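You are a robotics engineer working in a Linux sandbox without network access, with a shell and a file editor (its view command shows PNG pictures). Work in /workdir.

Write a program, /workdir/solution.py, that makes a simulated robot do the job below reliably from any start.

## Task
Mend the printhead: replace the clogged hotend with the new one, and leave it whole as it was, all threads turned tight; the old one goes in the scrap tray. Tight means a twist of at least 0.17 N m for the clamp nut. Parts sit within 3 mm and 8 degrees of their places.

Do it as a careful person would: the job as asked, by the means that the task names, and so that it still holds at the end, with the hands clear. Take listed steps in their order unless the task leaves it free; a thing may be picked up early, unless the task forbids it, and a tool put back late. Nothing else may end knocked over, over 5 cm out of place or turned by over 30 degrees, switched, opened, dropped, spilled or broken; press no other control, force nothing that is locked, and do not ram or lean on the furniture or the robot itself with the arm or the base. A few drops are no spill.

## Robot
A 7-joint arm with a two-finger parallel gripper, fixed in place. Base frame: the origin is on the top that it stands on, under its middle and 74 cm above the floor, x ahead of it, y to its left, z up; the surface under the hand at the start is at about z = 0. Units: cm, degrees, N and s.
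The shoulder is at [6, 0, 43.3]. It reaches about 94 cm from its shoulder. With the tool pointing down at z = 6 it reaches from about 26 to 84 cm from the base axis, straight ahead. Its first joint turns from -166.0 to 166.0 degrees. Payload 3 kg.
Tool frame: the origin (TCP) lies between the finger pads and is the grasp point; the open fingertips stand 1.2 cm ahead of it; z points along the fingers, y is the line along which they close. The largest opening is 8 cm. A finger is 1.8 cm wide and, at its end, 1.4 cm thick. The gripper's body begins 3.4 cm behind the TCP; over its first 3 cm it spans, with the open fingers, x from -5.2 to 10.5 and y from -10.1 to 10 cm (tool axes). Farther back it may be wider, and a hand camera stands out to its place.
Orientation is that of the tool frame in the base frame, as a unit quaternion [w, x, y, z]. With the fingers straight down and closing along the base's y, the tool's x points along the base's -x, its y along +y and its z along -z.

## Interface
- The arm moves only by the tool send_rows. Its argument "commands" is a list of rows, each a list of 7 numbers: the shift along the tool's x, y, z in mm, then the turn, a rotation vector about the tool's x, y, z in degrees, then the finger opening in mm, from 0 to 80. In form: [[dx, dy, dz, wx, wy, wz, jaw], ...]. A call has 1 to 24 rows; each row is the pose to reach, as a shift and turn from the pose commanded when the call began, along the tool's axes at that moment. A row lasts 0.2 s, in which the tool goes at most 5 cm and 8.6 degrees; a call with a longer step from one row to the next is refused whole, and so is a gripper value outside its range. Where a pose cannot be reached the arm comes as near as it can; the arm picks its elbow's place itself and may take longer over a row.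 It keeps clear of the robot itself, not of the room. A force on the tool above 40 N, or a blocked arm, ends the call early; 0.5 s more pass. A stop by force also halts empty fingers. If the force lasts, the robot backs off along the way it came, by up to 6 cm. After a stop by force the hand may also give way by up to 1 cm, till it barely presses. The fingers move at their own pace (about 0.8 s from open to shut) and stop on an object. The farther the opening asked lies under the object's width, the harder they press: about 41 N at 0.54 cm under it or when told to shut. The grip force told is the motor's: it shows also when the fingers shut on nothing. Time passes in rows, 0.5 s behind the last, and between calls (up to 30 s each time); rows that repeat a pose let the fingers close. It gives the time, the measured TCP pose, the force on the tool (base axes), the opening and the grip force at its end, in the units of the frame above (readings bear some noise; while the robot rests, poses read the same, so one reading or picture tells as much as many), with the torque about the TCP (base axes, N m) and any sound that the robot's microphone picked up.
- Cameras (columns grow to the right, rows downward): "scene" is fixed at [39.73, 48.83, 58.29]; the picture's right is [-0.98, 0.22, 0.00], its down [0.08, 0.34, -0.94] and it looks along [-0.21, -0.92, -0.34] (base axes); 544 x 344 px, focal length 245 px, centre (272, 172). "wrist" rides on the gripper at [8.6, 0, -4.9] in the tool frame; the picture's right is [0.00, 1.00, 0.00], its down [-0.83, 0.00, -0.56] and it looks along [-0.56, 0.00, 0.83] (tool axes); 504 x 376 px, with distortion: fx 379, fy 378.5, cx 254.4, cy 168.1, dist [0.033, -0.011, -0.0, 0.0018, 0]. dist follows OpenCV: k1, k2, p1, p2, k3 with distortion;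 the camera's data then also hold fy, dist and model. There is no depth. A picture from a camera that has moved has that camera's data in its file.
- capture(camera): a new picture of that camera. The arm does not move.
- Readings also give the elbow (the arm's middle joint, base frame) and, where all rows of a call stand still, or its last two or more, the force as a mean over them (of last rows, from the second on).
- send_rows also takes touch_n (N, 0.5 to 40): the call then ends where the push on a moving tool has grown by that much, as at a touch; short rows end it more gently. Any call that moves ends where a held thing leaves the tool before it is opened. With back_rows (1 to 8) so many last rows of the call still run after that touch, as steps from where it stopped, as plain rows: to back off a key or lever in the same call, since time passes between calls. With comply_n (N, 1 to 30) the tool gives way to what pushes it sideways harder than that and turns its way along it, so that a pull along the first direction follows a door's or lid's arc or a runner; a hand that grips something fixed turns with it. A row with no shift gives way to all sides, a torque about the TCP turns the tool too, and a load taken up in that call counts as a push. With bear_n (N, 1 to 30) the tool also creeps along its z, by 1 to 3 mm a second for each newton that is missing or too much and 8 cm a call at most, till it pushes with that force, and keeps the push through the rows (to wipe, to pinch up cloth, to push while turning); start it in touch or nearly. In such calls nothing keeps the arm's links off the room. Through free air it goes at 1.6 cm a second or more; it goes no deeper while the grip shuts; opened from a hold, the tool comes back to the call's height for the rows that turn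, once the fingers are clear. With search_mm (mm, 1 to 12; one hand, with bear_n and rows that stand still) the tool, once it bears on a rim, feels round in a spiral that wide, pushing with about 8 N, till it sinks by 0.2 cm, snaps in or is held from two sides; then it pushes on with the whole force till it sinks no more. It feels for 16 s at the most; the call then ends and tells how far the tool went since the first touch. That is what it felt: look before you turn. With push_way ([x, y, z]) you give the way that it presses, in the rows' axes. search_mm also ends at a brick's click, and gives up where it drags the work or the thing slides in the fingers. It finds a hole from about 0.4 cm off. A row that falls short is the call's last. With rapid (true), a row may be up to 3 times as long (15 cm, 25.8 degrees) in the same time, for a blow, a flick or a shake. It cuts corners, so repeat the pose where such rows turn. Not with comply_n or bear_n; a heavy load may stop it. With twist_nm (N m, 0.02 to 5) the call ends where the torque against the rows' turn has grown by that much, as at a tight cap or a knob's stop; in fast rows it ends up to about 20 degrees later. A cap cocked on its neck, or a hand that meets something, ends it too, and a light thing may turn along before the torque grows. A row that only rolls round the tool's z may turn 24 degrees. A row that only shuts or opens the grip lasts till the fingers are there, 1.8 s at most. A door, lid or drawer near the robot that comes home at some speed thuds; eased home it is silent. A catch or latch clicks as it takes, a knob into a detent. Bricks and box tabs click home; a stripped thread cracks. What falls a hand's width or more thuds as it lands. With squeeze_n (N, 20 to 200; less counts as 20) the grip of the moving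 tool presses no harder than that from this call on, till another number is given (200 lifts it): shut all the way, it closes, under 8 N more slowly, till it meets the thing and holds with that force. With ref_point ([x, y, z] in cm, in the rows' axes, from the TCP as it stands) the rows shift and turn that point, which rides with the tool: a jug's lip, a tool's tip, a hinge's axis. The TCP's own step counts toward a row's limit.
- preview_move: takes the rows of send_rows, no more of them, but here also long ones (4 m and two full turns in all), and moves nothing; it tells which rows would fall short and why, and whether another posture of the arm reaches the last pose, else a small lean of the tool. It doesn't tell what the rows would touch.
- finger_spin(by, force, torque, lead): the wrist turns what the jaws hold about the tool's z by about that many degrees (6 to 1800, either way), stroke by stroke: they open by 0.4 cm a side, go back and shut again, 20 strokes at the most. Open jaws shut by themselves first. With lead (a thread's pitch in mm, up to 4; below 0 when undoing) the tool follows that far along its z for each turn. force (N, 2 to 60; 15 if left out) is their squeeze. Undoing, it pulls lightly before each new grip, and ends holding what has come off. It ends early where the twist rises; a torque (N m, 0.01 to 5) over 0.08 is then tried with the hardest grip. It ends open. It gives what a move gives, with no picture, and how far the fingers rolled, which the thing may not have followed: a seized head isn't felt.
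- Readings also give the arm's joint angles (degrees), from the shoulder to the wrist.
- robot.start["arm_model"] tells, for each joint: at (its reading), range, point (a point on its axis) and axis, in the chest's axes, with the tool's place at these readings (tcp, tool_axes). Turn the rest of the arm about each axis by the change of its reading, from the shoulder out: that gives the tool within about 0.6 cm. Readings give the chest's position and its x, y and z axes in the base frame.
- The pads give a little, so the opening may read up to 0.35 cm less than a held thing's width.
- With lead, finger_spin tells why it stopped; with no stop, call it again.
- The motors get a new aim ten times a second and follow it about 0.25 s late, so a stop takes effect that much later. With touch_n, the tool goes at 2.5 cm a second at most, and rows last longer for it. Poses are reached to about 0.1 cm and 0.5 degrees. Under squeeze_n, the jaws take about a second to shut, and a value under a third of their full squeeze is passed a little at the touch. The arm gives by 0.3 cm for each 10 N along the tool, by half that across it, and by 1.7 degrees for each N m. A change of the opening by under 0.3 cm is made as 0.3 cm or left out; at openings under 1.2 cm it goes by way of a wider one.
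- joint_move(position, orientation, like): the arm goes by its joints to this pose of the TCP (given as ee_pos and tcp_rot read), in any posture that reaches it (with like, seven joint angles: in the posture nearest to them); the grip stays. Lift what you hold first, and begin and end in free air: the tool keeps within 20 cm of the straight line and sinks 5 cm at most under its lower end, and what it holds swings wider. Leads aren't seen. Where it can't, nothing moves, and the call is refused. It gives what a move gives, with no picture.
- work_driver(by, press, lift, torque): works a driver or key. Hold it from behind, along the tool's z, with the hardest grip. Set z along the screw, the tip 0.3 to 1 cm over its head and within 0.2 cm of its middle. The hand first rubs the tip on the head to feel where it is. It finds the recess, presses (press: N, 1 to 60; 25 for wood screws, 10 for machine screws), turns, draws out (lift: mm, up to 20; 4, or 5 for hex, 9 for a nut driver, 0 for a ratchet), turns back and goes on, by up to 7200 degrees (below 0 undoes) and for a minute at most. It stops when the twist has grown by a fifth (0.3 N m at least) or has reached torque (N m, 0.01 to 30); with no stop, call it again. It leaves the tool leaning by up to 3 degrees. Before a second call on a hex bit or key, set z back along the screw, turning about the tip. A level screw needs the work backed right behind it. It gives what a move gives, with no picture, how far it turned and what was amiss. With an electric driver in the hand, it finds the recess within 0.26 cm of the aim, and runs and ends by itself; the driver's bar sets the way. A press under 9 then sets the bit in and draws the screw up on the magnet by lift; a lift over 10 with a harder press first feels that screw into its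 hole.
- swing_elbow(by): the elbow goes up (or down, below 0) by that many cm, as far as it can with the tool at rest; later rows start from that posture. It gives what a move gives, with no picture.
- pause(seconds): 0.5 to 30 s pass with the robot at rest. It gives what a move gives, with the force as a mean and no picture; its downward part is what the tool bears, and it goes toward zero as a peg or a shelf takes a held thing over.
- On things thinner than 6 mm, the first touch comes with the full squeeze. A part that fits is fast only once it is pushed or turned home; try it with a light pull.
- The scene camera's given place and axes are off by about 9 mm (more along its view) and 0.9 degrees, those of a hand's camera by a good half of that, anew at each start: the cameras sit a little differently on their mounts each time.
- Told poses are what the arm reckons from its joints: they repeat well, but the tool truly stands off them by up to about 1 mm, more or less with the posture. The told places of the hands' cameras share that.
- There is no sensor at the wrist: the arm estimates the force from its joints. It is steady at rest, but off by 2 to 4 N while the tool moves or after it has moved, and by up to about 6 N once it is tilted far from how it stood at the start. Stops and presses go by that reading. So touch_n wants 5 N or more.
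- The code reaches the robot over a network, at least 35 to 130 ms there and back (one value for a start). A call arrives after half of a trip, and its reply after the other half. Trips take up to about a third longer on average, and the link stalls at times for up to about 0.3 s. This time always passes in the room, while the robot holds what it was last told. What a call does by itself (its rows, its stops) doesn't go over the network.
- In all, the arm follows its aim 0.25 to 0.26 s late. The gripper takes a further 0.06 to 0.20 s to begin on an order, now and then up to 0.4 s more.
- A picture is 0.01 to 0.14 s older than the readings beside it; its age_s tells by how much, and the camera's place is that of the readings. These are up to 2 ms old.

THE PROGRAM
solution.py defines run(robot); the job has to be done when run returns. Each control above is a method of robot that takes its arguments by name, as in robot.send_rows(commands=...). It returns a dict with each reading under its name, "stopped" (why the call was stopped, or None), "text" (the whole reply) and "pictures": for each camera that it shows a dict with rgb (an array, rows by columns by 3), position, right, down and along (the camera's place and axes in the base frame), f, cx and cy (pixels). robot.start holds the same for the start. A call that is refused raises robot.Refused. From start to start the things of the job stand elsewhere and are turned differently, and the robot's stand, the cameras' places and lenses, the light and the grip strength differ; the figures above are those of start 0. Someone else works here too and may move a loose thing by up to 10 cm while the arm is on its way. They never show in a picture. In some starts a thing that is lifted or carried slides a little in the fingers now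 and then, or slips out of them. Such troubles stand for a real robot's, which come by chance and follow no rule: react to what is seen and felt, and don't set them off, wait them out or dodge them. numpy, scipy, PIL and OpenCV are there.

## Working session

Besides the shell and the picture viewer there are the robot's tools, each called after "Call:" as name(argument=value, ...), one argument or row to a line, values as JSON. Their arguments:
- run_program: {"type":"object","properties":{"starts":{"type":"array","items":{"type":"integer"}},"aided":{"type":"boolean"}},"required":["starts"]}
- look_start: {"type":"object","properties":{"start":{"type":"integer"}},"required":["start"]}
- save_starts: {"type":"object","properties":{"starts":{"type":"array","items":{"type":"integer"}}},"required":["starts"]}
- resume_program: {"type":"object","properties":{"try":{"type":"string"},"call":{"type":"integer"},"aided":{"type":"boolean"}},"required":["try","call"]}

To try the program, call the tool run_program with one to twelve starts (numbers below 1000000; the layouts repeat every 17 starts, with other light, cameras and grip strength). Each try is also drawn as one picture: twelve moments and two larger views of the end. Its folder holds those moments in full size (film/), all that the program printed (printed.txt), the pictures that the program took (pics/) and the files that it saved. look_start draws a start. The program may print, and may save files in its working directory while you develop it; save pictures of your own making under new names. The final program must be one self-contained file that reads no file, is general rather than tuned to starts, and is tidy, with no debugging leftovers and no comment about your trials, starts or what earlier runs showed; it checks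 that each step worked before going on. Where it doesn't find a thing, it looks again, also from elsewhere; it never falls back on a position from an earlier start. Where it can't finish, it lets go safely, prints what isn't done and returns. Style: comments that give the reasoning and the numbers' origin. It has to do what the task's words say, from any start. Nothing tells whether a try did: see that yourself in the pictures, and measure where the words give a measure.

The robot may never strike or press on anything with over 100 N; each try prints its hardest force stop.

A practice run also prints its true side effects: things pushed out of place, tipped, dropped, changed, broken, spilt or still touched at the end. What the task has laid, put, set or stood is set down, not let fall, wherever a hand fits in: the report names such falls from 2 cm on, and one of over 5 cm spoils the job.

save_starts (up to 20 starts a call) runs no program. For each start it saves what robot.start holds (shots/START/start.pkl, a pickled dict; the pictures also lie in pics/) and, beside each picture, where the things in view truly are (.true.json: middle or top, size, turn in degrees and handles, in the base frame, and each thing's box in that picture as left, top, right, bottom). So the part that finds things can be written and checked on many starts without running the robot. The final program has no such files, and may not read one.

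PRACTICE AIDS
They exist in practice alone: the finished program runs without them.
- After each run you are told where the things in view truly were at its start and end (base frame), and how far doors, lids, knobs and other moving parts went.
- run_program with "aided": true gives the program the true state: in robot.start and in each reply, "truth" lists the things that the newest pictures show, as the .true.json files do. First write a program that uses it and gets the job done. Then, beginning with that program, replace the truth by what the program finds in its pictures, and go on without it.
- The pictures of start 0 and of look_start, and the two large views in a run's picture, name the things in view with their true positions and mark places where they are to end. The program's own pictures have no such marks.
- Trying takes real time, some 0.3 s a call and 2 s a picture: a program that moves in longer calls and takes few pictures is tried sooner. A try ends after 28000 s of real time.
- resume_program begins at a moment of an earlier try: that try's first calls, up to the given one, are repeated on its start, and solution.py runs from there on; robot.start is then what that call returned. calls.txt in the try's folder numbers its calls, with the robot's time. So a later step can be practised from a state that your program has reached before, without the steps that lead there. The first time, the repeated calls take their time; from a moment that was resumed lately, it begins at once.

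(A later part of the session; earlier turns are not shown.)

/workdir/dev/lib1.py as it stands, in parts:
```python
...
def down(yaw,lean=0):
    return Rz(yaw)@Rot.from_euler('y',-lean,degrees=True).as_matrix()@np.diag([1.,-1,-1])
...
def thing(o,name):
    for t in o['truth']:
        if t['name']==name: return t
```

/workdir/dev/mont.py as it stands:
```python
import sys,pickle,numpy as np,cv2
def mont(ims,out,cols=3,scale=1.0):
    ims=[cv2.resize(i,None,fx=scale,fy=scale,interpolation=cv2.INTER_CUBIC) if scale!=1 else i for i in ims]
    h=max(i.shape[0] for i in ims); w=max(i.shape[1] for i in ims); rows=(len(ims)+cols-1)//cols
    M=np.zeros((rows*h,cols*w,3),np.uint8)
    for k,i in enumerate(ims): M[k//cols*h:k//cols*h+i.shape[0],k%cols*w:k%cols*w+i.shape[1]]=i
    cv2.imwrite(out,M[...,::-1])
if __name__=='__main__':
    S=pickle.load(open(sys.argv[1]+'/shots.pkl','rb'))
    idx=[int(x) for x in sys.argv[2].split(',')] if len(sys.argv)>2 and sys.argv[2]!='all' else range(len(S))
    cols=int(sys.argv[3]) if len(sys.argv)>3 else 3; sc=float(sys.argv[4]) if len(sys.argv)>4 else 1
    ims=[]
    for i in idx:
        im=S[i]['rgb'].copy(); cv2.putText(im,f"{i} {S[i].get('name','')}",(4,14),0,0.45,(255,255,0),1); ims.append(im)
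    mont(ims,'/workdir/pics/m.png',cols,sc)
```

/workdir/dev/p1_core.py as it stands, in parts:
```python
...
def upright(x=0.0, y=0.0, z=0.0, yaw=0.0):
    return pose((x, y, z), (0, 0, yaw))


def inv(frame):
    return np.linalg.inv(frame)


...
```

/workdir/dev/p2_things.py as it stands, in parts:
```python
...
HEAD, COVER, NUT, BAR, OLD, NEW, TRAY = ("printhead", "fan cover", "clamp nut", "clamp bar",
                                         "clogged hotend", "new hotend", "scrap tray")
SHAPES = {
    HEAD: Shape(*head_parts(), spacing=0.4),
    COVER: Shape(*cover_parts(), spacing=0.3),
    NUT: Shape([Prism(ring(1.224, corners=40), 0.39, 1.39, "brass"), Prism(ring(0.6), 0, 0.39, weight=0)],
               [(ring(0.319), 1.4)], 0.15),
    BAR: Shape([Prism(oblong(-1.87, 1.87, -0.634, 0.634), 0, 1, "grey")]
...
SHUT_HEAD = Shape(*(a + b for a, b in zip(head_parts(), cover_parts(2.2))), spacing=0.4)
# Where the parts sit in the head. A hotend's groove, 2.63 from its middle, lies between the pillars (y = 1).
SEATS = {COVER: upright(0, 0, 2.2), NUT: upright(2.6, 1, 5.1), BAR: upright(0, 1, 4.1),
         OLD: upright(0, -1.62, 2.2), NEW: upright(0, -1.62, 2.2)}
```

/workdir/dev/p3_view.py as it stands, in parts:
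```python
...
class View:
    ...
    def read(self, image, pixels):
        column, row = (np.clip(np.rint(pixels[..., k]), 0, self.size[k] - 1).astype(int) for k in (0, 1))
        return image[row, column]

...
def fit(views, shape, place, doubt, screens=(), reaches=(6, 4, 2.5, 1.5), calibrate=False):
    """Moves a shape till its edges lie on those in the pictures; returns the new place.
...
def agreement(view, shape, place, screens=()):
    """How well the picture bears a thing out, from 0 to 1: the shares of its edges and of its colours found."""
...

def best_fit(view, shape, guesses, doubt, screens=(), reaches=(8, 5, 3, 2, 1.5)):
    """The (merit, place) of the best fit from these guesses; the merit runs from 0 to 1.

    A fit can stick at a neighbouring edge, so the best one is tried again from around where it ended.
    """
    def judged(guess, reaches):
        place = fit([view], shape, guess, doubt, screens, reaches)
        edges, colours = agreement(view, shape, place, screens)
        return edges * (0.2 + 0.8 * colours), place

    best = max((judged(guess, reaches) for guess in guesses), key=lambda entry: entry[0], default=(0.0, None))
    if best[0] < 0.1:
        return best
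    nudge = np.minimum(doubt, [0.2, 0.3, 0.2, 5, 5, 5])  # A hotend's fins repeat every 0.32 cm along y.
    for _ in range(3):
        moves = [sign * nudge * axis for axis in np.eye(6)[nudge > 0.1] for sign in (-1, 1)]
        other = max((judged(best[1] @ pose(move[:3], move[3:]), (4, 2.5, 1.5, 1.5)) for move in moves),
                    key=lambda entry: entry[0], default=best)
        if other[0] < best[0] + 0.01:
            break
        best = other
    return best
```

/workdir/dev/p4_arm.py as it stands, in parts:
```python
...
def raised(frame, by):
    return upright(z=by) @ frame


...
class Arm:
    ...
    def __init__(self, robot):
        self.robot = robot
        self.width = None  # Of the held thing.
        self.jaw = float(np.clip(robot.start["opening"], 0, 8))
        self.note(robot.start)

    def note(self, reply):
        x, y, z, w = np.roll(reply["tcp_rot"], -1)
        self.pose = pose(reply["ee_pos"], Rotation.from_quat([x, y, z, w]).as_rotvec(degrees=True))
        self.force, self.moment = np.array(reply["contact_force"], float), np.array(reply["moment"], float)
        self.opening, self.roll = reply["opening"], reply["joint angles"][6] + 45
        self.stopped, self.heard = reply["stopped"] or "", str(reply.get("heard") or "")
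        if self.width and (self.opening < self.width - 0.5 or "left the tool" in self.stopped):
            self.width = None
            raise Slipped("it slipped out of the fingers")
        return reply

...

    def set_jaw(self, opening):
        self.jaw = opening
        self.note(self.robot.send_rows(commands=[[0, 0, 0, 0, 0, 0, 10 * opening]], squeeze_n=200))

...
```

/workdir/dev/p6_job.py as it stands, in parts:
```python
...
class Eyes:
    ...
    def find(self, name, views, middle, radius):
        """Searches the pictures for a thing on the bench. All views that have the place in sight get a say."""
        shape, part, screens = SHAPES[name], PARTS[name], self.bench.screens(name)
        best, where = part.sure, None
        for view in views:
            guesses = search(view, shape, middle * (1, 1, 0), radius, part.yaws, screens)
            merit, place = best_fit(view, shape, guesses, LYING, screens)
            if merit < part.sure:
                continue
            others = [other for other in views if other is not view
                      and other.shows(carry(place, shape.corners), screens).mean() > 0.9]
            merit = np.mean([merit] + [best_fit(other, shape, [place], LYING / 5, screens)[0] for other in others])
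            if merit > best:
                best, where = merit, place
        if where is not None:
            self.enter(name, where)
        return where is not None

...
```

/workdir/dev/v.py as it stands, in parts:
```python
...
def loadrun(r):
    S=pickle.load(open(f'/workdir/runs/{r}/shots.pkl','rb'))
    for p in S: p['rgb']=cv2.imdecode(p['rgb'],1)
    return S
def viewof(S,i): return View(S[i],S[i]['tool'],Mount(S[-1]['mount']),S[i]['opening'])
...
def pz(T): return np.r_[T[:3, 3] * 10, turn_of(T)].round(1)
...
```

```bash
cd /workdir; ls runs | tail -8; cut -c1-210 runs/015_start29/printed.txt | head -230
```

```text
013_start29
013_start31
013_start32
014_start19
014_start20
015_start20
015_start29
015_start31
 FIND #6 c15 new hotend True [0.53, 0.65, 0.0] [ 14.5  -5.9   0.  -12.2]
 FIND #6 c15 scrap tray True [0.05, 0.23, 0.52] [-29.3   2.5   0.    0.5]
survey [  9.14 -47.38] 134.99 new [ 14.5  -5.9   0.  -12.2] tray [-29.3   2.5   0.    0.5] [0.73, 0.71, 0.76, 0.8, 0.82, 0.71, 0.57, 0.78, 0.53, 0.66, 0.47, 0.34, 0.0, 0.65, 0.53, 0.47, 0.5, 0.53, 0.65, 0.0, 0.
seated #7 c17 fan cover True [0.81, 0.87]
 feel take_out:covf c20 -0.01 [-1.4 -1.1  1.6]  
 held #8 c22 fan cover [0.24, 0.24] hand [ 0.4  0.3 -0.1  0.   0.3  0. ] seat [ 0.5  0.  -0.   0.2 -0.  -0. ]
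  HEARD c23 pop [-0.5, -1.0, -1.3]
 held #9 c24 fan cover [0.25, 0.25] hand [ 0.4  0.3 -0.1  0.   0.3  0. ] seat [ 0.4 -0.1 16.1  0.2 -0.  -0. ]
 feel park c26 1.02 [-1.4  0.3 -0.1] stopped in row 9:  
 there #10 c30 fan cover True [0.86] [ -2.  -14.    0.   -0.1]
seated #11 c32 clamp nut True [0.57, 0.59]
 feel unscrew c35 -0.01 [-1.4 -0.9  1.5]  
 held #12 c37 clamp nut [0.57, 0.57] hand [-0.6  0.2 -0.1 -0.  -0.4  0. ] seat [-0.4 -0.1 -0.   0.   0.   0.4]
 spin c38 910.0 6.84 3.81  
 spin c39 720.0 7.02 3.81  
 spin c40 540.0 7.58 2.4 it has come off its thread and is still held 
 held #13 c43 clamp nut [0.6, 0.64] hand [ 0.7  0.2 -1.9 -0.   0.2  0. ] seat [  -1.    -0.    19.6   -0.     0.4 -169. ]
 feel park c46 1.05 [-1.3 -0.5  2.5] stopped in row 8:  
 there #14 c50 clamp nut True [0.67] [11.9  4.   0.   0.2]
seated #15 c52 clamp bar True [0.78, 0.79]
 feel take_out:barc c55 0.0 [-0.8 -0.3  2.1]  
 held #16 c57 clamp bar [0.62, 0.64] hand [-0.1  0.3  0.1 -0.   0.1 -0. ] seat [-0.1  0.   0.  -0.   0.  -0. ]
 held #17 c59 clamp bar [0.61, 0.61] hand [-0.2  0.3  0.1 -0.   0.1 -0. ] seat [-0.1 -0.1 27.9 -0.   0.  -0. ]
 feel park c61 0.97 [ 0.3 -0.1  0.6] stopped in row 9:  
 there #18 c65 clamp bar True [0.8] [-15.9   0.1   0.   -0.1]
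seated #19 c67 clogged hotend True [0.51, 0.51]
 feel take_out:hotc c70 -0.06 [-0.7 -1.8  1.6]  
 held #20 c72 clogged hotend [0.5, 0.53] hand [ 0.4  0.2  0.5 -0.   0.3 -0. ] seat [-0.4 -0.6  0.   0.   0.  -0.2]
 feel scrap c75 1.06 [-1.7  0.1  1.6] stopped in row 9:  
 there #21 c80 new hotend True [0.66] [ 14.4  -5.9   0.  -10. ]
 there #22 c82 new hotend True [0.57] [ 14.4  -5.9   0.  -10. ]
 feel pick_up:hotn c84 0.01 [ 0.2 -0.2  1.5]  
 held #23 c86 new hotend [0.39, 0.39] hand [ 0.5 -0.1  0.1  0.   0.1 -0. ] seat 
 held #24 c89 new hotend [0.44, 0.47] hand [ 0.4 -0.2  0.1  0.   0.1 -0. ] seat [ 1.1 -0.7 23.9 -0.2  0.3  0.1]
 held #25 c91 new hotend [0.44, 0.47] hand [ 0.4 -0.2  0.1  0.   0.1 -0. ] seat [-1.1  0.4 25.1  0.3 -0.4  0. ]
 held #26 c93 new hotend [0.43, 0.46] hand [ 0.4 -0.2  0.1  0.   0.1 -0. ] seat [ 0.2 -0.8 23.6 -0.2  0.3  0.1]
 held #27 c95 new hotend [0.44, 0.47] hand [ 0.4 -0.2  0.1  0.   0.1 -0. ] seat [ 0.5  0.3 24.2 -0.2  0.3  0.1]
 feel  c97 1.59 [-0.7 -0.3  1.1] stopped in row 16: 
  STOP c98 [9.93, -46.55, 4.08] [0.0, -0.3, 1.9] stopped in row 4: it sank and bears again, or is held from two sides; the commanded pose i
SEARCH new hotend (0.06, 0) 1.09 -> [ 0.7  -0.62 -0.3 ] [-0.02 -0.11 -0.5 ] [ 0.  -0.3  1.9] stopped in row 4: it sank and bears again, or is held from two sides; the commanded pose is now the measured one
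 held #28 c99 new hotend [0.38, 0.42] hand [-0.  -0.2  0.1  0.   0.1 -0. ] seat [ 0.7 -0.2 -0.3  0.1  0.   0.5]
 held #29 c102 new hotend [0.44, 0.45] hand [-0.1 -0.2  0.1  0.   0.1  0. ] seat [-0.3  0.4 24.8  0.1  0.  -0. ]
 held #30 c104 new hotend [0.44, 0.47] hand [-0.1 -0.2  0.1  0.   0.1  0. ] seat [-0.   0.4 23.3  0.1  0.  -0.1]
 held #31 c106 new hotend [0.43, 0.46] hand [-0.1 -0.2  0.1  0.   0.1  0. ] seat [-0.2 -0.7 24.3 -0.4  0.1 -0. ]
 held #32 c108 new hotend [0.44, 0.48] hand [-0.1 -0.2  0.1  0.   0.1  0. ] seat [-0.1  0.4 24.2  0.2 -0.  -0. ]
 feel  c110 1.57 [-0.6 -0.9  1.5] stopped in row 15: 
  STOP c111 [10.04, -46.58, 4.08] [-0.3, -0.3, 2.5] stopped in row 4: it sank and bears again, or is held from two sides; the commanded pose i
SEARCH new hotend (-0.06, 0) 1.07 -> [-0.36 -0.77 -0.3 ] [0.11 0.19 0.28] [-0.3 -0.3  2.5] stopped in row 4: it sank and bears again, or is held from two sides; the commanded pose is now the measured one
 held #33 c112 new hotend [0.38, 0.42] hand [-0.  -0.1  0.1  0.   0.1  0. ] seat [-0.4 -0.8 -0.3 -0.2 -0.1 -0.3]
 held #34 c115 new hotend [0.42, 0.48] hand [-0.1 -0.2  0.1  0.   0.1  0. ] seat [ 0.6  0.3 23.7 -0.2  0.3  0. ]
 held #35 c117 new hotend [0.42, 0.46] hand [-0.  -0.2  0.1  0.   0.1  0. ] seat [-0.7  0.1 24.4 -0.2  0.3  0. ]
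 held #36 c119 new hotend [0.41, 0.47] hand [-0.1 -0.2  0.1  0.   0.1  0. ] seat [ 0.1 -0.2 24.1  0.3 -0.4  0. ]
 feel  c121 1.55 [ 0.1 -0.3  0.3] stopped in row 17: 
  STOP c122 [10.01, -46.54, 4.08] [0.6, -1.6, 1.8] stopped in row 4: it sank and bears again, or is held from two sides; the commanded pose i
SEARCH new hotend (0, 0.06) 1.05 -> [ 0.33 -0.65 -0.3 ] [-0.1  -0.52 -0.54] [ 0.6 -1.6  1.8] stopped in row 4: it sank and bears again, or is held from two sides; the commanded pose is now the measured one
 held #37 c123 new hotend [0.38, 0.42] hand [-0.5 -0.2  0.1  0.   0.1  0. ] seat [ 0.3 -0.1 -0.3  0.5  0.1  0.5]
 held #38 c126 new hotend [0.43, 0.51] hand [-0.5 -0.2  0.1  0.   0.1  0. ] seat [-0.6 -0.2 24.6  0.   0.2  0.1]
 held #39 c128 new hotend [0.44, 0.52] hand [ 1.9  0.  -3.  -0.  -3.2 -0. ] seat [-0.8 -1.5 27.5  3.4  0.2  0.1]
 held #40 c130 new hotend [0.5, 0.48] hand [ 2.   0.  -3.  -0.  -3.2 -0. ] seat [ 0.6 -0.1 23.1 -0.1 -0.4 -0.4]
 held #41 c132 new hotend [0.5, 0.52] hand [ 2.   0.1 -3.  -0.  -3.2 -0. ] seat [ 0.7 -0.  23.9 -0.1  0.1  0.1]
 feel  c134 2.0 [-0.3  1.1  1.6] stopped in row 12: 
  STOP c135 [9.94, -46.51, 4.11] [0.1, -0.8, 2.8] stopped in row 4: it sank and bears again, or is held from two sides; the commanded pose i
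SEARCH new hotend (0, -0.06) 1.5 -> [ 0.67 -2.17  3.17] [-0.   -0.74 -0.86] [ 0.1 -0.8  2.8] stopped in row 4: it sank and bears again, or is held from two sides; the commanded pose is now the measured one
 held #42 c136 new hotend [0.44, 0.47] hand [ 2.  -0.  -3.  -0.  -3.2 -0. ] seat [ 0.8 -2.   3.1  0.7  0.1  0.9]
 held #43 c139 new hotend [0.48, 0.49] hand [ 2.  -0.  -3.  -0.  -3.2 -0. ] seat [ 0.  -0.1 23.8  0.2  0.2 -0.1]
 feel  c141 1.98 [ 0.2 -1.   1.1] stopped in row 12: 
  STOP c142 [9.94, -46.5, 4.09] [0.5, -2.2, 1.4] stopped in row 4: it sank and bears again, or is held from two sides; the commanded pose i
SEARCH new hotend (0.13, 0) 1.48 -> [ 1.1  -2.32  2.97] [-0.09 -0.27 -0.52] [ 0.5 -2.2  1.4] stopped in row 4: it sank and bears again, or is held from two sides; the commanded pose is now the measured one
 held #44 c143 new hotend [0.41, 0.45] hand [ 2.3 -0.  -3.  -0.  -3.2 -0. ] seat [ 1.1 -2.5  2.9  0.3  0.1  0.5]
 held #45 c146 new hotend [0.44, 0.47] hand [ 2.3 -0.  -3.  -0.  -3.2 -0. ] seat [-0.6 -0.1 24.4  0.3  0.1  0.1]
 held #46 c148 new hotend [0.44, 0.47] hand [ 2.3 -0.  -2.9 -0.  -3.2 -0. ] seat [ 0.   0.5 24.3 -0.2  0.2  0.2]
 held #47 c150 new hotend [0.44, 0.47] hand [ 2.3 -0.  -3.  -0.  -3.2 -0. ] seat [ 0.2 -0.6 24.  -0.1 -0.2 -0.3]
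 held #48 c152 new hotend [0.44, 0.47] hand [ 2.3 -0.  -3.  -0.  -3.2 -0. ] seat [ 0.2  0.5 23.8 -0.2  0.2  0.1]
 feel  c154 1.9 [-0.6  0.7  3. ] stopped in row 13: 
  STOP c155 [9.96, -46.53, 4.06] [-0.4, -0.6, 2.5] stopped in row 4: it sank and bears again, or is held from two sides; the commanded pose i
SEARCH new hotend (0, 0.13) 1.4 -> [ 0.48 -2.87  2.67] [ 0.11 -0.44 -0.61] [-0.4 -0.6  2.5] stopped in row 4: it sank and bears again, or is held from two sides; the commanded pose is now the measured one
 held #49 c156 new hotend [0.4, 0.45] hand [ 2.2 -0.1 -3.  -0.  -3.2 -0. ] seat [ 0.6 -2.7  2.6  0.4 -0.1  0.6]
 held #50 c159 new hotend [0.39, 0.39] hand [ 2.8 -0.1 -2.9 -0.  -3.2 -0. ] seat [-0.2 -0.3 23.8 -0.1  0.   0.1]
 held #51 c161 new hotend [0.38, 0.38] hand [ 2.8 -0.1 -2.9 -0.  -3.2 -0. ] seat [-0.2 -0.4 23.8 -0.1  0.   0.1]
 held #52 c163 new hotend [0.36, 0.37] hand [ 2.8 -0.1 -2.9 -0.  -3.2 -0. ] seat [-0.3  0.4 23.6  0.4 -0.1  0.1]
 held #53 c165 new hotend [0.39, 0.39] hand [ 2.8 -0.1 -2.9 -0.  -3.2 -0. ] seat [ 0.4  0.3 24.4 -0.1  0.  -0.4]
 feel  c167 2.04 [-1.4  0.5  0.1] stopped in row 12: 
  STOP c168 [9.97, -46.5, 4.15] [-1.3, -0.9, 1.6] stopped in row 4: it sank and bears again, or is held from two sides; the commanded pose i
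SEARCH new hotend (-0.1, -0.1) 1.54 -> [ 0.68 -3.45  3.57] [-0.66  0.24 -0.56] [-1.3 -0.9  1.6] stopped in row 4: it sank and bears again, or is held from two sides; the commanded pose is now the measured one
 held #54 c169 new hotend [0.35, 0.37] hand [ 3.  -0.1 -2.9 -0.  -3.2 -0. ] seat [ 0.6 -3.7  3.6 -0.2  0.7  0.5]
 held #55 c172 new hotend [0.35, 0.36] hand [ 3.  -0.2 -2.9 -0.  -3.2 -0. ] seat [ 0.1 -0.2 24.5  0.1 -0.2 -0. ]
 feel insert:hotn c173 1.91 [-0.8  0.   1.6] stopped in row 13: 
seated #56 c177 new hotend False [0.26, 0.48]
 there #57 c179 clamp bar True [0.79] [-15.9  -0.    0.   -0.1]
 there #58 c181 clamp bar True [0.63] [-16.  -0.   0.  -0.]
 feel pick_up:barc c183 -0.04 [-0.1 -0.1  1.3]  
 held #59 c185 clamp bar [0.62, 0.62] hand [ 0.2  0.3 -0.3 -0.   0.1 -0. ] seat 
 held #60 c188 clamp bar [0.66, 0.66] hand [ 0.3  0.4 -0.3  0.   0.1 -0. ] seat [-0.5 -0.  25.5  0.  -0.5 -0.2]
 held #61 c190 clamp bar [0.67, 0.66] hand [ 0.2  0.4 -0.3  0.   0.1  0. ] seat [ 0.4 -0.1 25.4  0.   0.1 -0.1]
 held #62 c192 clamp bar [0.65, 0.65] hand [ 0.3  0.4 -0.3 -0.   0.1 -0. ] seat [-0.   0.1 24.8  0.   0.1  0.4]
 feel  c194 1.53 [ 0.1 -0.2  0.3] stopped in row 18: 
  STOP c195 [8.87, -48.45, 5.63] [0.2, 0.8, 2.2] stopped in row 4: it sank and bears again, or is held from two sides; the commanded pose i
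SEARCH clamp bar (0.06, 0) 1.03 -> [ 0.02 -0.49  0.6 ] [ 0.45  0.29 -0.36] [0.2 0.8 2.2] stopped in row 4: it sank and bears again, or is held from two sides; the commanded pose is now the measured one
 held #63 c196 clamp bar [0.65, 0.66] hand [-0.   0.4 -0.3 -0.   0.1  0. ] seat [-0.2 -0.3  0.6  0.4 -0.3  0.4]
 held #64 c199 clamp bar [0.6, 0.6] hand [-0.1  0.3 -0.3  0.   0.1  0. ] seat [-0.4 -0.7 25.4 -0.3  0.1 -0.1]
 held #65 c201 clamp bar [0.61, 0.63] hand [-0.   0.3 -0.3  0.   0.1  0. ] seat [ 0.6  0.2 24.7  0.1  0.  -0.1]
 held #66 c203 clamp bar [0.62, 0.63] hand [-0.1  0.3 -0.3  0.   0.1  0. ] seat [-0.4  0.4 25.7  0.1  0.   0.4]
 held #67 c205 clamp bar [0.62, 0.63] hand [-0.   0.3 -0.3  0.   0.1  0. ] seat [-0.3  0.2 24.5  0.2  0.1 -0.1]
 feel  c208 0.54 [-0.6 -1.3  0.8] stopped in row 4:  
IN clamp bar (-0.06, 0) 0.04
 held #68 c209 clamp bar [0.64, 0.65] hand [-0.   0.4 -0.3  0.   0.1  0. ] seat [-0.5 -0.1  0.4 -0.4  0.1 -0.1]
 held #69 c212 clamp bar [0.62, 0.64] hand [-0.   0.4 -0.3  0.   0.1  0. ] seat [-0.5  0.7 25.   0.2 -0.5  0.3]
 held #70 c214 clamp bar [0.62, 0.64] hand [-0.   0.3 -0.3  0.   0.1  0. ] seat [ 0.2 -0.2 24.5  0.1  0.  -0.1]
 feel  c217 0.57 [ 0.3 -0.6  1.4] stopped in row 4:  
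IN clamp bar (0, 0.06) 0.07
 held #71 c218 clamp bar [0.62, 0.64] hand [-0.   0.4 -0.3 -0.   0.1  0. ] seat [-0.8  0.2  0.7  0.1  0.  -0.1]
 held #72 c221 clamp bar [0.62, 0.63] hand [-0.   0.3 -0.3  0.   0.1  0. ] seat [-0.2 -0.  25.6 -0.4  0.1 -0.1]
 feel  c224 0.55 [-0.3 -1.5  1. ] stopped in row 5:  
IN clamp bar (0, -0.06) 0.05
 held #73 c225 clamp bar [0.67, 0.67] hand [-0.   0.4 -0.3  0.   0.1  0. ] seat [ 0.1 -0.5  0.5  0.2  0.1 -0.1]
 held #74 c228 clamp bar [0.62, 0.63] hand [-0.   0.3 -0.3  0.   0.1  0. ] seat [ 0.4  0.2 25.6  0.2  0.1 -0.2]
 held #75 c230 clamp bar [0.63, 0.62] hand [-0.1  0.3 -0.3  0.   0.1  0. ] seat [-0.2 -0.5 25.  -0.3 -0.2  0.2]
 held #76 c232 clamp bar [0.64, 0.65] hand [-0.   0.3 -0.3  0.   0.1  0. ] seat [-0.1  0.3 24.5  0.1  0.  -0.1]
 held #77 c234 clamp bar [0.64, 0.64] hand [-0.1  0.3 -0.3 -0.   0.1  0. ] seat [-0.2  0.3 25.3  0.1  0.  -0.1]
 feel  c236 2.59 [ 2.6 -3.8  1.4] stopped in row 8:  
  STOP c237 [8.86, -48.5, 5.59] [0.7, -1.4, 1.7] stopped in row 4: it sank and bears again, or is held from two sides; the commanded pose i
SEARCH clamp bar (0.13, 0) 2.09 -> [-0.68 -0.05  0.2 ] [-0.66  0.01 -0.38] [ 0.7 -1.4  1.7] stopped in row 4: it sank and bears again, or is held from two sides; the commanded pose is now the measured one
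 held #78 c238 clamp bar [0.62, 0.63] hand [ 0.   0.4 -0.3 -0.   0.1  0. ] seat [-0.6 -0.2  0.2 -0.7 -0.   0.4]
 held #79 c241 clamp bar [0.61, 0.61] hand [-0.   0.3 -0.3 -0.   0.1  0. ] seat [-0.4 -0.1 24.6 -0.3 -0.1 -0.1]
 held #80 c243 clamp bar [0.63, 0.63] hand [-0.   0.3 -0.3 -0.   0.1  0. ] seat [-0.3 -0.2 25.7  0.4 -0.1 -0.2]
 held #81 c245 clamp bar [0.61, 0.62] hand [-0.   0.4 -0.3 -0.   0.1  0. ] seat [ 0.3  0.5 24.9 -0.3 -0.1  0.4]
 held #82 c247 clamp bar [0.61, 0.62] hand [-0.   0.3 -0.3 -0.   0.1  0. ] seat [ 0.3  0.2 24.7  0.2  0.3 -0. ]
 feel  c249 1.65 [ 0.1 -0.8  0.2] stopped in row 17: 
  STOP c250 [8.79, -48.45, 5.59] [0.5, -1.2, 1.9] stopped in row 4: it sank and bears again, or is held from two sides; the commanded pose i
SEARCH clamp bar (0, 0.13) 1.15 -> [ 0.27 -0.16  0.2 ] [-0.83  0.2  -0.47] [ 0.5 -1.2  1.9] stopped in row 4: it sank and bears again, or is held from two sides; the commanded pose is now the measured one
 held #83 c251 clamp bar [0.62, 0.63] hand [ 0.1  0.4 -0.3 -0.   0.1  0. ] seat [ 0.4 -0.4  0.2 -0.8 -0.2  0.5]
 held #84 c254 clamp bar [0.62, 0.63] hand [ 0.1  0.4 -0.3 -0.   0.1  0. ] seat [-0.7  0.  24.5  0.  -0.2  0. ]
 held #85 c256 clamp bar [0.61, 0.62] hand [ 0.   0.3 -0.3 -0.   0.1  0. ] seat [ 0.2  0.1 25.5  0.1  0.3  0. ]
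 feel  c258 2.54 [ 0.9 -0.8 -1. ] stopped in row 8:  
SEARCH clamp bar (-0.1, -0.1) 2.04 -> [-0.35 -0.27  0.2 ] [-0.96 -0.12 -2.26] [ 7.8 -0.9  7. ] 
 held #86 c260 clamp bar [0.62, 0.58] hand [-0.1  0.7 -0.3 -0.   0.1  0. ] seat [-0.5 -0.7  0.2 -1.   0.1  2.3]
 held #87 c263 clamp bar [0.67, 0.68] hand [-0.3  0.5 -0.3 -0.   0.1  0. ] seat [ 0.4  0.7 24.8 -0.1  0.2 -0. ]
 held #88 c265 clamp bar [0.66, 0.66] hand [-0.2  0.5 -0.3 -0.   0.1  0. ] seat [-0.8 -0.4 24.2  0.4 -0.3  0. ]
 held #89 c267 clamp bar [0.68, 0.68] hand [-0.3  0.5 -0.3 -0.   0.1  0. ] seat [ 0.8  0.3 25.7 -0.1  0.2  0. ]
 held #90 c269 clamp bar [0.68, 0.68] hand [-0.3  0.5 -0.3 -0.   0.1  0. ] seat [-0.3  0.2 24.9 -0.1  0.2  0. ]
 feel insert:barc c271 0.55 [ 0.3 -1.   0.2] stopped in row 4:  
seated #91 c275 clamp bar True [0.78, 0.8]
 there #92 c277 clamp nut True [0.65] [12.   4.   0.  -0.3]
 there #93 c279 clamp nut False [0.0] [12.   4.   0.  -0.3]
 there #94 c281 clamp nut False [0.0] [12.   4.   0.  -0.3]
 FIND #94 c281 clamp nut True [0.0, 0.0, 0.66] [ 9.9 -3.2  0.   0.2]
 there #95 c283 clamp nut True [0.67] [ 9.9 -3.2  0.   0.2]
 there #96 c285 clamp nut True [0.67] [ 9.9 -3.2  0.   0.4]
 feel pick_up:nutc c287 0.09 [ 1.  -0.8  0.2]  
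 held #97 c289 clamp nut [0.69, 0.69] hand [-0.8  0.3  0.  -0.  -0.  -0. ] seat 
 held #98 c292 clamp nut [0.63, 0.63] hand [-0.8  0.3  0.  -0.  -0.  -0. ] seat [ 0.2  0.2 15.2 -0.1  0.1  0.1]
 held #99 c294 clamp nut [0.63, 0.64] hand [-0.8  0.3  0.  -0.  -0.  -0. ] seat [-0.1 -0.1 15.   0.3 -0.1  0.1]
 feel  c296 1.13 [ 1.  -4.5 -0.2] stopped in row 11: 
IN clamp nut (0.13, 0) 0.63
 held #100 c297 clamp nut [0.61, 0.62] hand [-0.8  0.3  0.  -0.  -0.  -0. ] seat [ 0.   0.   6.3 -0.1 -0.   0.1]
 held #101 c300 clamp nut [0.61, 0.62] hand [-0.8  0.3  0.   0.  -0.  -0. ] seat [ 0.2 -0.  14.8 -0.1 -0.   0.1]
 feel  c302 1.59 [-0.8 -0.3  1.2] stopped in row 8:  
  STOP c303 [6.54, -46.16, 7.32] [0.3, -1.4, 1.1] stopped in row 4: it sank and bears again, or is held from two sides; the commanded pose i
SEARCH clamp nut (0, 0.13) 1.09 -> [ 0.47 -0.59  6.7 ] [0.15 0.02 0.15] [ 0.3 -1.4  1.1] stopped in row 4: it sank and bears again, or is held from two sides; the commanded pose is now the measured one
 held #102 c304 clamp nut [0.6, 0.64] hand [-0.8  0.2  0.  -0.  -0.  -0. ] seat [ 0.4 -0.5  6.7  0.1 -0.  -0.1]
 held #103 c307 clamp nut [0.58, 0.61] hand [-0.7  0.2  0.   0.  -0.  -0. ] seat [ 0.6 -0.  15.1  0.2 -0.1 -0.2]
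 held #104 c309 clamp nut [0.58, 0.62] hand [-0.7  0.2  0.  -0.  -0.  -0. ] seat [-0.5  0.  14.8 -0.4  0.   0.3]
 held #105 c311 clamp nut [0.6, 0.64] hand [-0.7  0.2  0.  -0.  -0.  -0. ] seat [-0.4  0.1 14.7  0.1 -0.  -0.2]
 held #106 c313 clamp nut [0.6, 0.62] hand [-0.7  0.2  0.  -0.  -0.  -0. ] seat [ 0.7  0.1 15.8  0.1 -0.  -0.2]
 feel  c315 1.71 [-0.2 -1.5  1.1] stopped in row 6:  
  STOP c316 [6.54, -46.16, 7.36] [0.8, -1.4, 0.5] stopped in row 4: it sank and bears again, or is held from two sides; the commanded pose i
SEARCH clamp nut (-0.1, -0.1) 1.21 -> [ 0.75 -0.17  7.1 ] [ 0.23 -0.39 -0.2 ] [ 0.8 -1.4  0.5] stopped in row 4: it sank and bears again, or is held from two sides; the commanded pose is now the measured one
 held #107 c317 clamp nut [0.57, 0.64] hand [-0.3  0.2  0.   0.  -0.  -0. ] seat [ 1.1 -0.1  7.1  0.2  0.4  0.2]
 held #108 c320 clamp nut [0.58, 0.63] hand [-0.2  0.2  0.  -0.  -0.  -0. ] seat [ 0.1  0.  14.7  0.2  0.2  0.2]
 feel insert:nutc c321 1.63 [ 1.1 -0.5  0.9] stopped in row 7:  
 spin c322 1090.0 7.57 3.78  
 spin c324 900.0 6.74 3.81  
 spin c326 364.0 6.58 3.78 the twist at the wrist rose to the torque asked for 
seated #109 c330 clamp nut True [0.6, 0.64]
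 feel  c333 -0.02 [ 0.3 -1.2  0.1]  
 held #110 c335 clamp nut [0.57, 0.58] hand [-0.6  0.2 -0.1  0.  -0.1 -0. ] seat [-0.4  0.   0.   0.   0.   0.2]
twist [ 0.17 -0.16  0.03] 2.37 [126.0]
twist 3 [ 0.1  -0.13  0.42] 2.37 [125.0]
twist 6 [-0.02  0.08  0.31] 2.4 [124.0]
twist 9 [ 0.04 -0.03  0.2 ] 2.4 [124.0]
twist 12 [ 0.   -0.04  0.13] 2.4 [124.0]
twist 15 [0.14 0.15 0.27] 2.4 [124.0]
twist 18 [0.05 0.13 0.13] 2.37 [124.0]
twist 21 [0.17 0.13 0.1 ] 2.37 [124.0]
twist 24 [0.19 0.05 0.05] 2.34 [124.0]
twist 27 [ 0.05 -0.07  0.18] 2.34 [124.0]
twist 30 [0.25 0.09 0.29] 2.34 [124.0]
free [ 0.09  0.08 -0.13] [124.0]
 there #123 c361 fan cover True [0.81] [ -2.  -14.    0.   -0.1]
 there #124 c363 fan cover True [0.85] [ -2.  -14.    0.   -0.1]
 feel pick_up:covf c365 0.0 [ 0.4 -2.3  0.7]  
 held #125 c367 fan cover [0.79, 0.82] hand [ 0.3  0.2  0.2 -0.   0.3 -0. ] seat 
 held #126 c370 fan cover [0.22, 0.23] hand [ 0.3  0.2  0.2  0.   0.3 -0. ] seat [-0.   0.  50.8  0.  -0.   0.1]
 held #127 c372 fan cover [0.22, 0.23] hand [ 0.3  0.3  0.2  0.   0.3 -0. ] seat [ 0.2 -0.3 12.3  0.  -0.   0.1]
 held #128 c374 fan cover [0.23, 0.23] hand [ 0.3  0.3  0.2  0.   0.3 -0. ] seat [ 0.1 -0.3 13.5  0.  -0.   0. ]
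 held #129 c376 fan cover [0.23, 0.23] hand [ 0.3  0.3  0.2  0.   0.3 -0. ] seat [ 0.2  0.7 12.8  0.1 -0.1 -0.5]
 held #130 c378 fan cover [0.22, 0.23] hand [ 0.3  0.3  0.2  0.   0.3 -0. ] seat [ 0.  -0.3 12.6  0.  -0.   0.1]
 feel  c380 0.97 [ 1.6 -1.5 -0.6] stopped in row 11: 
  STOP c381 [9.16, -47.34, 6.27] [1.7, -2.1, -0.1] stopped in row 4: it sank and bears again, or is held from two sides; the commanded pose i
SEARCH fan cover (0.06, 0) 0.47 -> [ 1.16 -0.76  1.5 ] [ 0.2  -0.45 -0.08] [ 1.7 -2.1 -0.1] stopped in row 4: it sank and bears again, or is held from two sides; the commanded pose is now the measured one
 held #131 c382 fan cover [0.21, 0.22] hand [ 0.4  0.3  0.2 -0.   0.3 -0. ] seat [ 0.9 -0.6  1.5  0.2  0.4  0.1]
 held #132 c385 fan cover [0.23, 0.23] hand [ 0.3  0.3  0.2 -0.   0.3 -0. ] seat [ 0.1  0.8 12.4  0.2 -0.1  0.1]
 held #133 c387 fan cover [0.22, 0.22] hand [ 0.3  0.3  0.2  0.   0.3 -0. ] seat [-0.  -0.4 13.7 -0.2  0.   0.1]
 feel  c389 1.0 [-0.3  0.2  0.2] stopped in row 11: 
  HEARD c390 snap [-0.3, -2.5, -0.1]
  STOP c390 [9.21, -47.44, 6.11] [-0.3, -2.5, -0.1] stopped in row 4: it sank and bears again, or is held from two sides; the commanded pose i
SEARCH fan cover (-0.06, 0) 0.5 -> [ 0.04 -0.16 -0.1 ] [0.02 0.   0.18] [-0.3 -2.5 -0.1] stopped in row 4: it sank and bears again, or is held from two sides; the commanded pose is now the measured one
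 held #134 c391 fan cover [0.21, 0.22] hand [ 0.4  0.3  0.2  0.   0.3 -0. ] seat [ 0.1 -0.1 -0.1  0.  -0.  -0.2]
  HEARD c392 pop [1.2, -0.9, -2.0]
 held #135 c394 fan cover [0.23, 0.23] hand [ 0.3  0.3  0.2 -0.   0.3 -0. ] seat [-0.3 -0.1 12.9  0.  -0.  -0.3]
 held #136 c396 fan cover [0.23, 0.23] hand [ 0.3  0.3  0.2 -0.   0.3 -0. ] seat [-0.3 -0.1 12.7  0.   0.   0.2]
 held #137 c398 fan cover [0.22, 0.22] hand [ 0.3  0.3  0.2 -0.   0.3 -0. ] seat [-0.4 -0.1 12.7  0.   0.   0.2]
 held #138 c400 fan cover [0.23, 0.23] hand [ 0.3  0.4  0.2 -0.   0.3 -0. ] seat [ 0.5 -0.2 13.3  0.  -0.  -0.3]
 feel  c402 0.6 [1.9 0.3 0. ] stopped in row 14: 
IN fan cover (0, 0.06) 0.1
 held #139 c403 fan cover [0.2, 0.22] hand [ 0.4  0.3  0.2 -0.   0.3 -0. ] seat [0.3 0.3 1.  0.  0.  0.2]
 held #140 c406 fan cover [0.22, 0.23] hand [ 0.3  0.3  0.2 -0.   0.3 -0. ] seat [ 0.2 -0.4 13.6  0.  -0.  -0.3]
 held #141 c408 fan cover [0.22, 0.23] hand [ 0.3  0.4  0.2 -0.   0.3 -0. ] seat [ 0.4  0.6 13.5  0.  -0.   0.2]
 held #142 c410 fan cover [0.22, 0.23] hand [ 0.3  0.3  0.2 -0.   0.3 -0. ] seat [ 0.4  0.2 12.6  0.  -0.  -0.3]
 held #143 c412 fan cover [0.22, 0.22] hand [ 0.3  0.4  0.2 -0.   0.3 -0. ] seat [-0.7 -0.7 12.5  0.  -0.   0.1]
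 feel  c414 0.61 [ 0.  -0.5  0.4] stopped in row 15: 
IN fan cover (0, -0.06) 0.11
 held #144 c415 fan cover [0.2, 0.22] hand [ 0.4  0.3  0.2 -0.   0.3 -0. ] seat [ 0.4 -0.4  1.1  0.  -0.   0.1]
 held #145 c418 fan cover [0.22, 0.23] hand [ 0.3  0.3  0.2 -0.   0.3 -0. ] seat [ 0.3 -0.5 12.8  0.  -0.  -0.3]
 held #146 c420 fan cover [0.23, 0.23] hand [ 0.3  0.4  0.2 -0.   0.3 -0. ] seat [-0.9 -0.4 13.6  0.  -0.   0.1]
 held #147 c422 fan cover [0.22, 0.23] hand [ 0.3  0.4  0.2 -0.   0.3 -0. ] seat [ 0.3  0.5 12.3  0.  -0.   0.2]
 held #148 c424 fan cover [0.22, 0.22] hand [ 0.3  0.4  0.2 -0.   0.3 -0. ] seat [-0.  -0.4 13.3 -0.3 -0.  -0.1]
 feel  c426 0.64 [ 1.4 -2.1  1.5] stopped in row 15: 
IN fan cover (0.13, 0) 0.14
 held #149 c427 fan cover [0.2, 0.22] hand [ 0.4  0.3  0.2 -0.   0.3 -0. ] seat [ 0.7  0.2  1.4  0.2 -0.1 -0.1]
```

```bash
cd /workdir; cat dev/v.py; cut -c1-200 runs/015_start20/printed.txt | head -40; ls runs/015_start20
```

```text
"""v.py run idx,list [cols] [scale] [raw]: pictures of a dev run with the believed places drawn in"""
import pickle,glob,time,sys
for f in sorted(glob.glob('/workdir/dev/p[1-7]_*.py')): exec(open(f).read())
from mont import mont
np.set_printoptions(precision=2,suppress=True,linewidth=200)
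def loadrun(r):
    S=pickle.load(open(f'/workdir/runs/{r}/shots.pkl','rb'))
    for p in S: p['rgb']=cv2.imdecode(p['rgb'],1)
    return S
def viewof(S,i): return View(S[i],S[i]['tool'],Mount(S[-1]['mount']),S[i]['opening'])
def overlay(p,v,items,sc=1.5):
    im=cv2.resize(p['rgb'],None,fx=sc,fy=sc,interpolation=cv2.INTER_CUBIC)
    for k,(sh,T) in enumerate(items):
        i=v.edges_of(sh,T,items[:k]+items[k+1:])
        for u in v.project(carry(T,sh.points[i]))[0]: cv2.circle(im,tuple(np.round(((u+.5)*sc-.5)*4).astype(int)),2,(0,255,0),-1,cv2.LINE_AA,2)
    return im
def pz(T): return np.r_[T[:3, 3] * 10, turn_of(T)].round(1)
if __name__=='__main__':
    ims=[]; sc=float(sys.argv[3]) if len(sys.argv)>3 else 1
    for spec in sys.argv[1].split('+'):
        r,idx=spec.split(':'); S=loadrun(r)
        for i in map(int,idx.split(',')):
            p=S[i]; items=[] if len(sys.argv)>4 or not p['places'] else [(SHAPES[n],T) for n,T in p['places'].items()]
            im=overlay(p,viewof(S,i),items,sc); cv2.putText(im,f"{r[-2:]} #{i} {p['name']}",(4,14),0,0.45,(255,255,0),1); ims.append(im)
    mont(ims,'/workdir/pics/m.png',int(sys.argv[2]) if len(sys.argv)>2 else 3)
 FIND #6 c15 new hotend True [0.64, 0.5, 0.0] [12.5 -3.6  0.  27.4]
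 FIND #6 c15 scrap tray True [0.43, 0.53, 0.52] [ -29.3    2.5    0.  -179.7]
survey [61.44 16.18] -134.9 new [12.5 -3.6  0.  27.4] tray [ -29.3    2.5    0.  -179.7] [0.65, 0.69, 0.71, 0.76, 0.8, 0.72, 0.75, 0.74, 0.43, 0.64, 0.51, 0.43, 0.43, 0.21, 0.0, 0.51, 0.43, 0.64, 0.44
seated #7 c17 fan cover True [0.78, 0.84]
 feel take_out:covf c20 -0.01 [-0.1  0.3  0.5]  
 held #8 c22 fan cover [0.59, 0.67] hand [ 0.3  0.2 -0.1  0.  -0.3  0. ] seat [ 0.7  0.   0.  -0.1  0.   0.1]
  HEARD c23 pop [-0.3, 0.9, -2.0]
 held #9 c24 fan cover [0.63, 0.74] hand [ 0.4  0.2 -0.8 -0.  -0.8  0. ] seat [ 0.8 -0.4 16.5 -0.1  0.4  0.1]
  STOP c25 [60.1, 18.4, 11.02] [1.1, 1.1, -1.1] stopped in row 4: the held thing left the tool; the commanded pose is now the measured one
); self.take_out(OLD); self.scrap()
                          ~~~~~~~~~^^
  File "solution.py", line 1165, in g
    r = f(self, *a, **k)
  File "solution.py", line 1005, in park
    self.set_down(place)
    ~~~~~~~~~~~~~^^^^^^^
  File "solution.py", line 996, in set_down
    self.travel(raised(tool, 1.2))
    ~~~~~~~~~~~^^^^^^^^^^^^^^^^^^^
  File "solution.py", line 886, in travel
    arm.go(way[:-1:2] + [way[-1], goal], step=2.5)
    ~~~~~~^^^^^^^^^^^^^^^^^^^^^^^^^^^^^^^^^^^^^^^^
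  File "solution.py", line 585, in go
    if not self.follow(way, step):
           ~~~~~~~~~~~^^^^^^^^^^^
  File "solution.py", line 577, in follow
    self.note(self.robot.send_rows(commands=rows, **options))
    ~~~~~~~~~^^^^^^^^^^^^^^^^^^^^^^^^^^^^^^^^^^^^^^^^^^^^^^^^
  File "solution.py", line 548, in note
    raise Slipped("it slipped out of the fingers")
<run_path>.Slipped: it slipped out of the fingers

calls.txt
film
film.png
others.pkl
pics
printed.txt
shots.pkl
solution.py
```

```bash
cd /workdir/dev; mkdir -p old && cp p[1-7]_*.py dbg.py old/
python3 - <<'EOF'
import re
def sub(f, a, b, n=1):
    s = open(f).read(); assert s.count(a) >= 1, (f, a); s = s.replace(a, b) if n == 0 else s.replace(a, b, n); open(f, 'w').write(s)
# best_fit over several views
sub('p3_view.py', 'def best_fit(view, shape,', 'def best_fit(views, shape,')
sub('p3_view.py', '''        place = fit([view], shape, guess, doubt, screens, reaches)
        edges, colours = agreement(view, shape, place, screens)
        return edges * (0.2 + 0.8 * colours), place
''', '''        place = fit(views, shape, guess, doubt, screens, reaches)
        edges, colours = np.array([agreement(view, shape, place, screens) for view in views]).T
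        return np.mean(edges * (0.2 + 0.8 * colours)), place
''')
sub('p6_job.py', 'best_fit(view,', 'best_fit([view],', 0)
sub('p6_job.py', 'best_fit(other,', 'best_fit([other],', 0)
sub('p2_things.py', 'OLD: upright(0, -1.62, 2.2), NEW: upright(0, -1.62, 2.2)', 'OLD: upright(0, -1.67, 2.2), NEW: upright(0, -1.67, 2.2)')
sub('p2_things.py', "lies between the pillars (y = 1).", "lies between the pillars.")
# arm
sub('p4_arm.py', '''        self.width = None  # Of the held thing.
''', '''        self.width = None  # Of the held thing.
        self.heard = ""  # All sounds since this was last emptied.
''')
sub('p4_arm.py', '''        self.force, self.moment = np.array(reply["contact_force"], float), np.array(reply["moment"], float)
''', '''        self.push = reply["contact_force"][2]  # How hard the tool bears down.
''')
sub('p4_arm.py', '''        self.stopped, self.heard = reply["stopped"] or "", str(reply.get("heard") or "")
''', '''        self.stopped = reply["stopped"] or ""
        self.heard += str(reply.get("heard") or "")
''')
sub('p4_arm.py', '''    def set_jaw(self''', '''    def feel_round(self):
        """Bears down lightly and feels round for the way in; the pictures leave an error of 1 mm or so."""
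        self.note(self.robot.send_rows(commands=[[0, 0, 0, 0, 0, 0, 10 * self.jaw]] * 4, bear_n=7, search_mm=2.5))

    def set_jaw(self''')
EOF
cat > t6.py <<'EOF'
from v import *
for r,i,n in (('015_start29',56,NEW),('015_start29',160,COVER),('015_start29',91,BAR),('015_start29',109,NUT),('015_start29',19,OLD)):
    S=loadrun(r); p=S[i]; v=viewof(S,i); pl=dict(p['places']); head=pl[HEAD]
    scr=[(SHAPES[k],T) for k,T in pl.items() if k not in (HEAD,)]
    head=fit([v],SHAPES[HEAD],head,[.2,.2,0,0,0,.5],scr,(5,3,2,1.5))
    scr=[(SHAPES[k],T) for k,T in pl.items() if k not in (HEAD,n)]+[(SHAPES[HEAD],head)]
    seat=head@SEATS[n]
    m,a=best_fit([v],SHAPES[n],[seat],[.05,.05,0,0,0,.5],scr,(3,2,1.5))
    m2,a2=best_fit([v],SHAPES[n],[seat],[.1,.1,0,0,0,1],scr,(5,3,2,1.5))
    l,b=best_fit([v],SHAPES[n],[seat,raised(seat,.5),raised(seat,1)],[.3,.3,1,8,8,3],scr)
    print(p['name'],n,round(m,2),pz(inv(seat)@a),round(m2,2),pz(inv(seat)@a2),round(l,2),pz(inv(seat)@b), agreement(v,SHAPES[n],a,scr))
EOF
python3 t6.py; python3 v.py 015_start29:56 1 2
```

```text
seated:hotn new hotend 0.24 [-0.3  0.6  0.   0.   0.   0.7] 0.24 [-0.6  0.6  0.   0.   0.  -0.2] 0.37 [  1.1  -0.3  12.3 -10.7   2.2   6.2] (np.float64(0.41281933888164973), np.float64(0.48803096466851925))
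seated:covf fan cover 0.84 [-0.1 -0.2  0.   0.   0.   0. ] 0.84 [-0.1 -0.2  0.   0.   0.   0. ] 0.93 [ 1.2 -0.1  0.8  0.  -0.8  0.2] (np.float64(0.8799963908840794), np.float64(0.9419354838709677))
seated:barc clamp bar 0.78 [-0.5  0.1  0.   0.   0.  -0.1] 0.79 [-0.5  0.1  0.   0.   0.  -0.1] 0.8 [ 0.2 -0.1  1.5 -1.3 -0.7 -0.1] (np.float64(0.7903113148233697), np.float64(0.9888888888888889))
seated:nutc clamp nut 0.6 [-0.1  0.   0.   0.   0.   0. ] 0.61 [-0.1  0.1  0.   0.   0.   0. ] 0.64 [ 1.1  0.1  1.9 -0.3 -1.1  0.1] (np.float64(0.8225882395381403), np.float64(0.6608695652173913))
take_out:hotc/seated:hotc clogged hotend 0.51 [ 0.  -0.3  0.   0.   0.  -0.1] 0.51 [ 0.  -0.3  0.   0.   0.  -0.1] 0.52 [ 0.  -0.5  0.4 -0.1  0.4 -0. ] (np.float64(0.6541383306710322), np.float64(0.7307264787614133))
```

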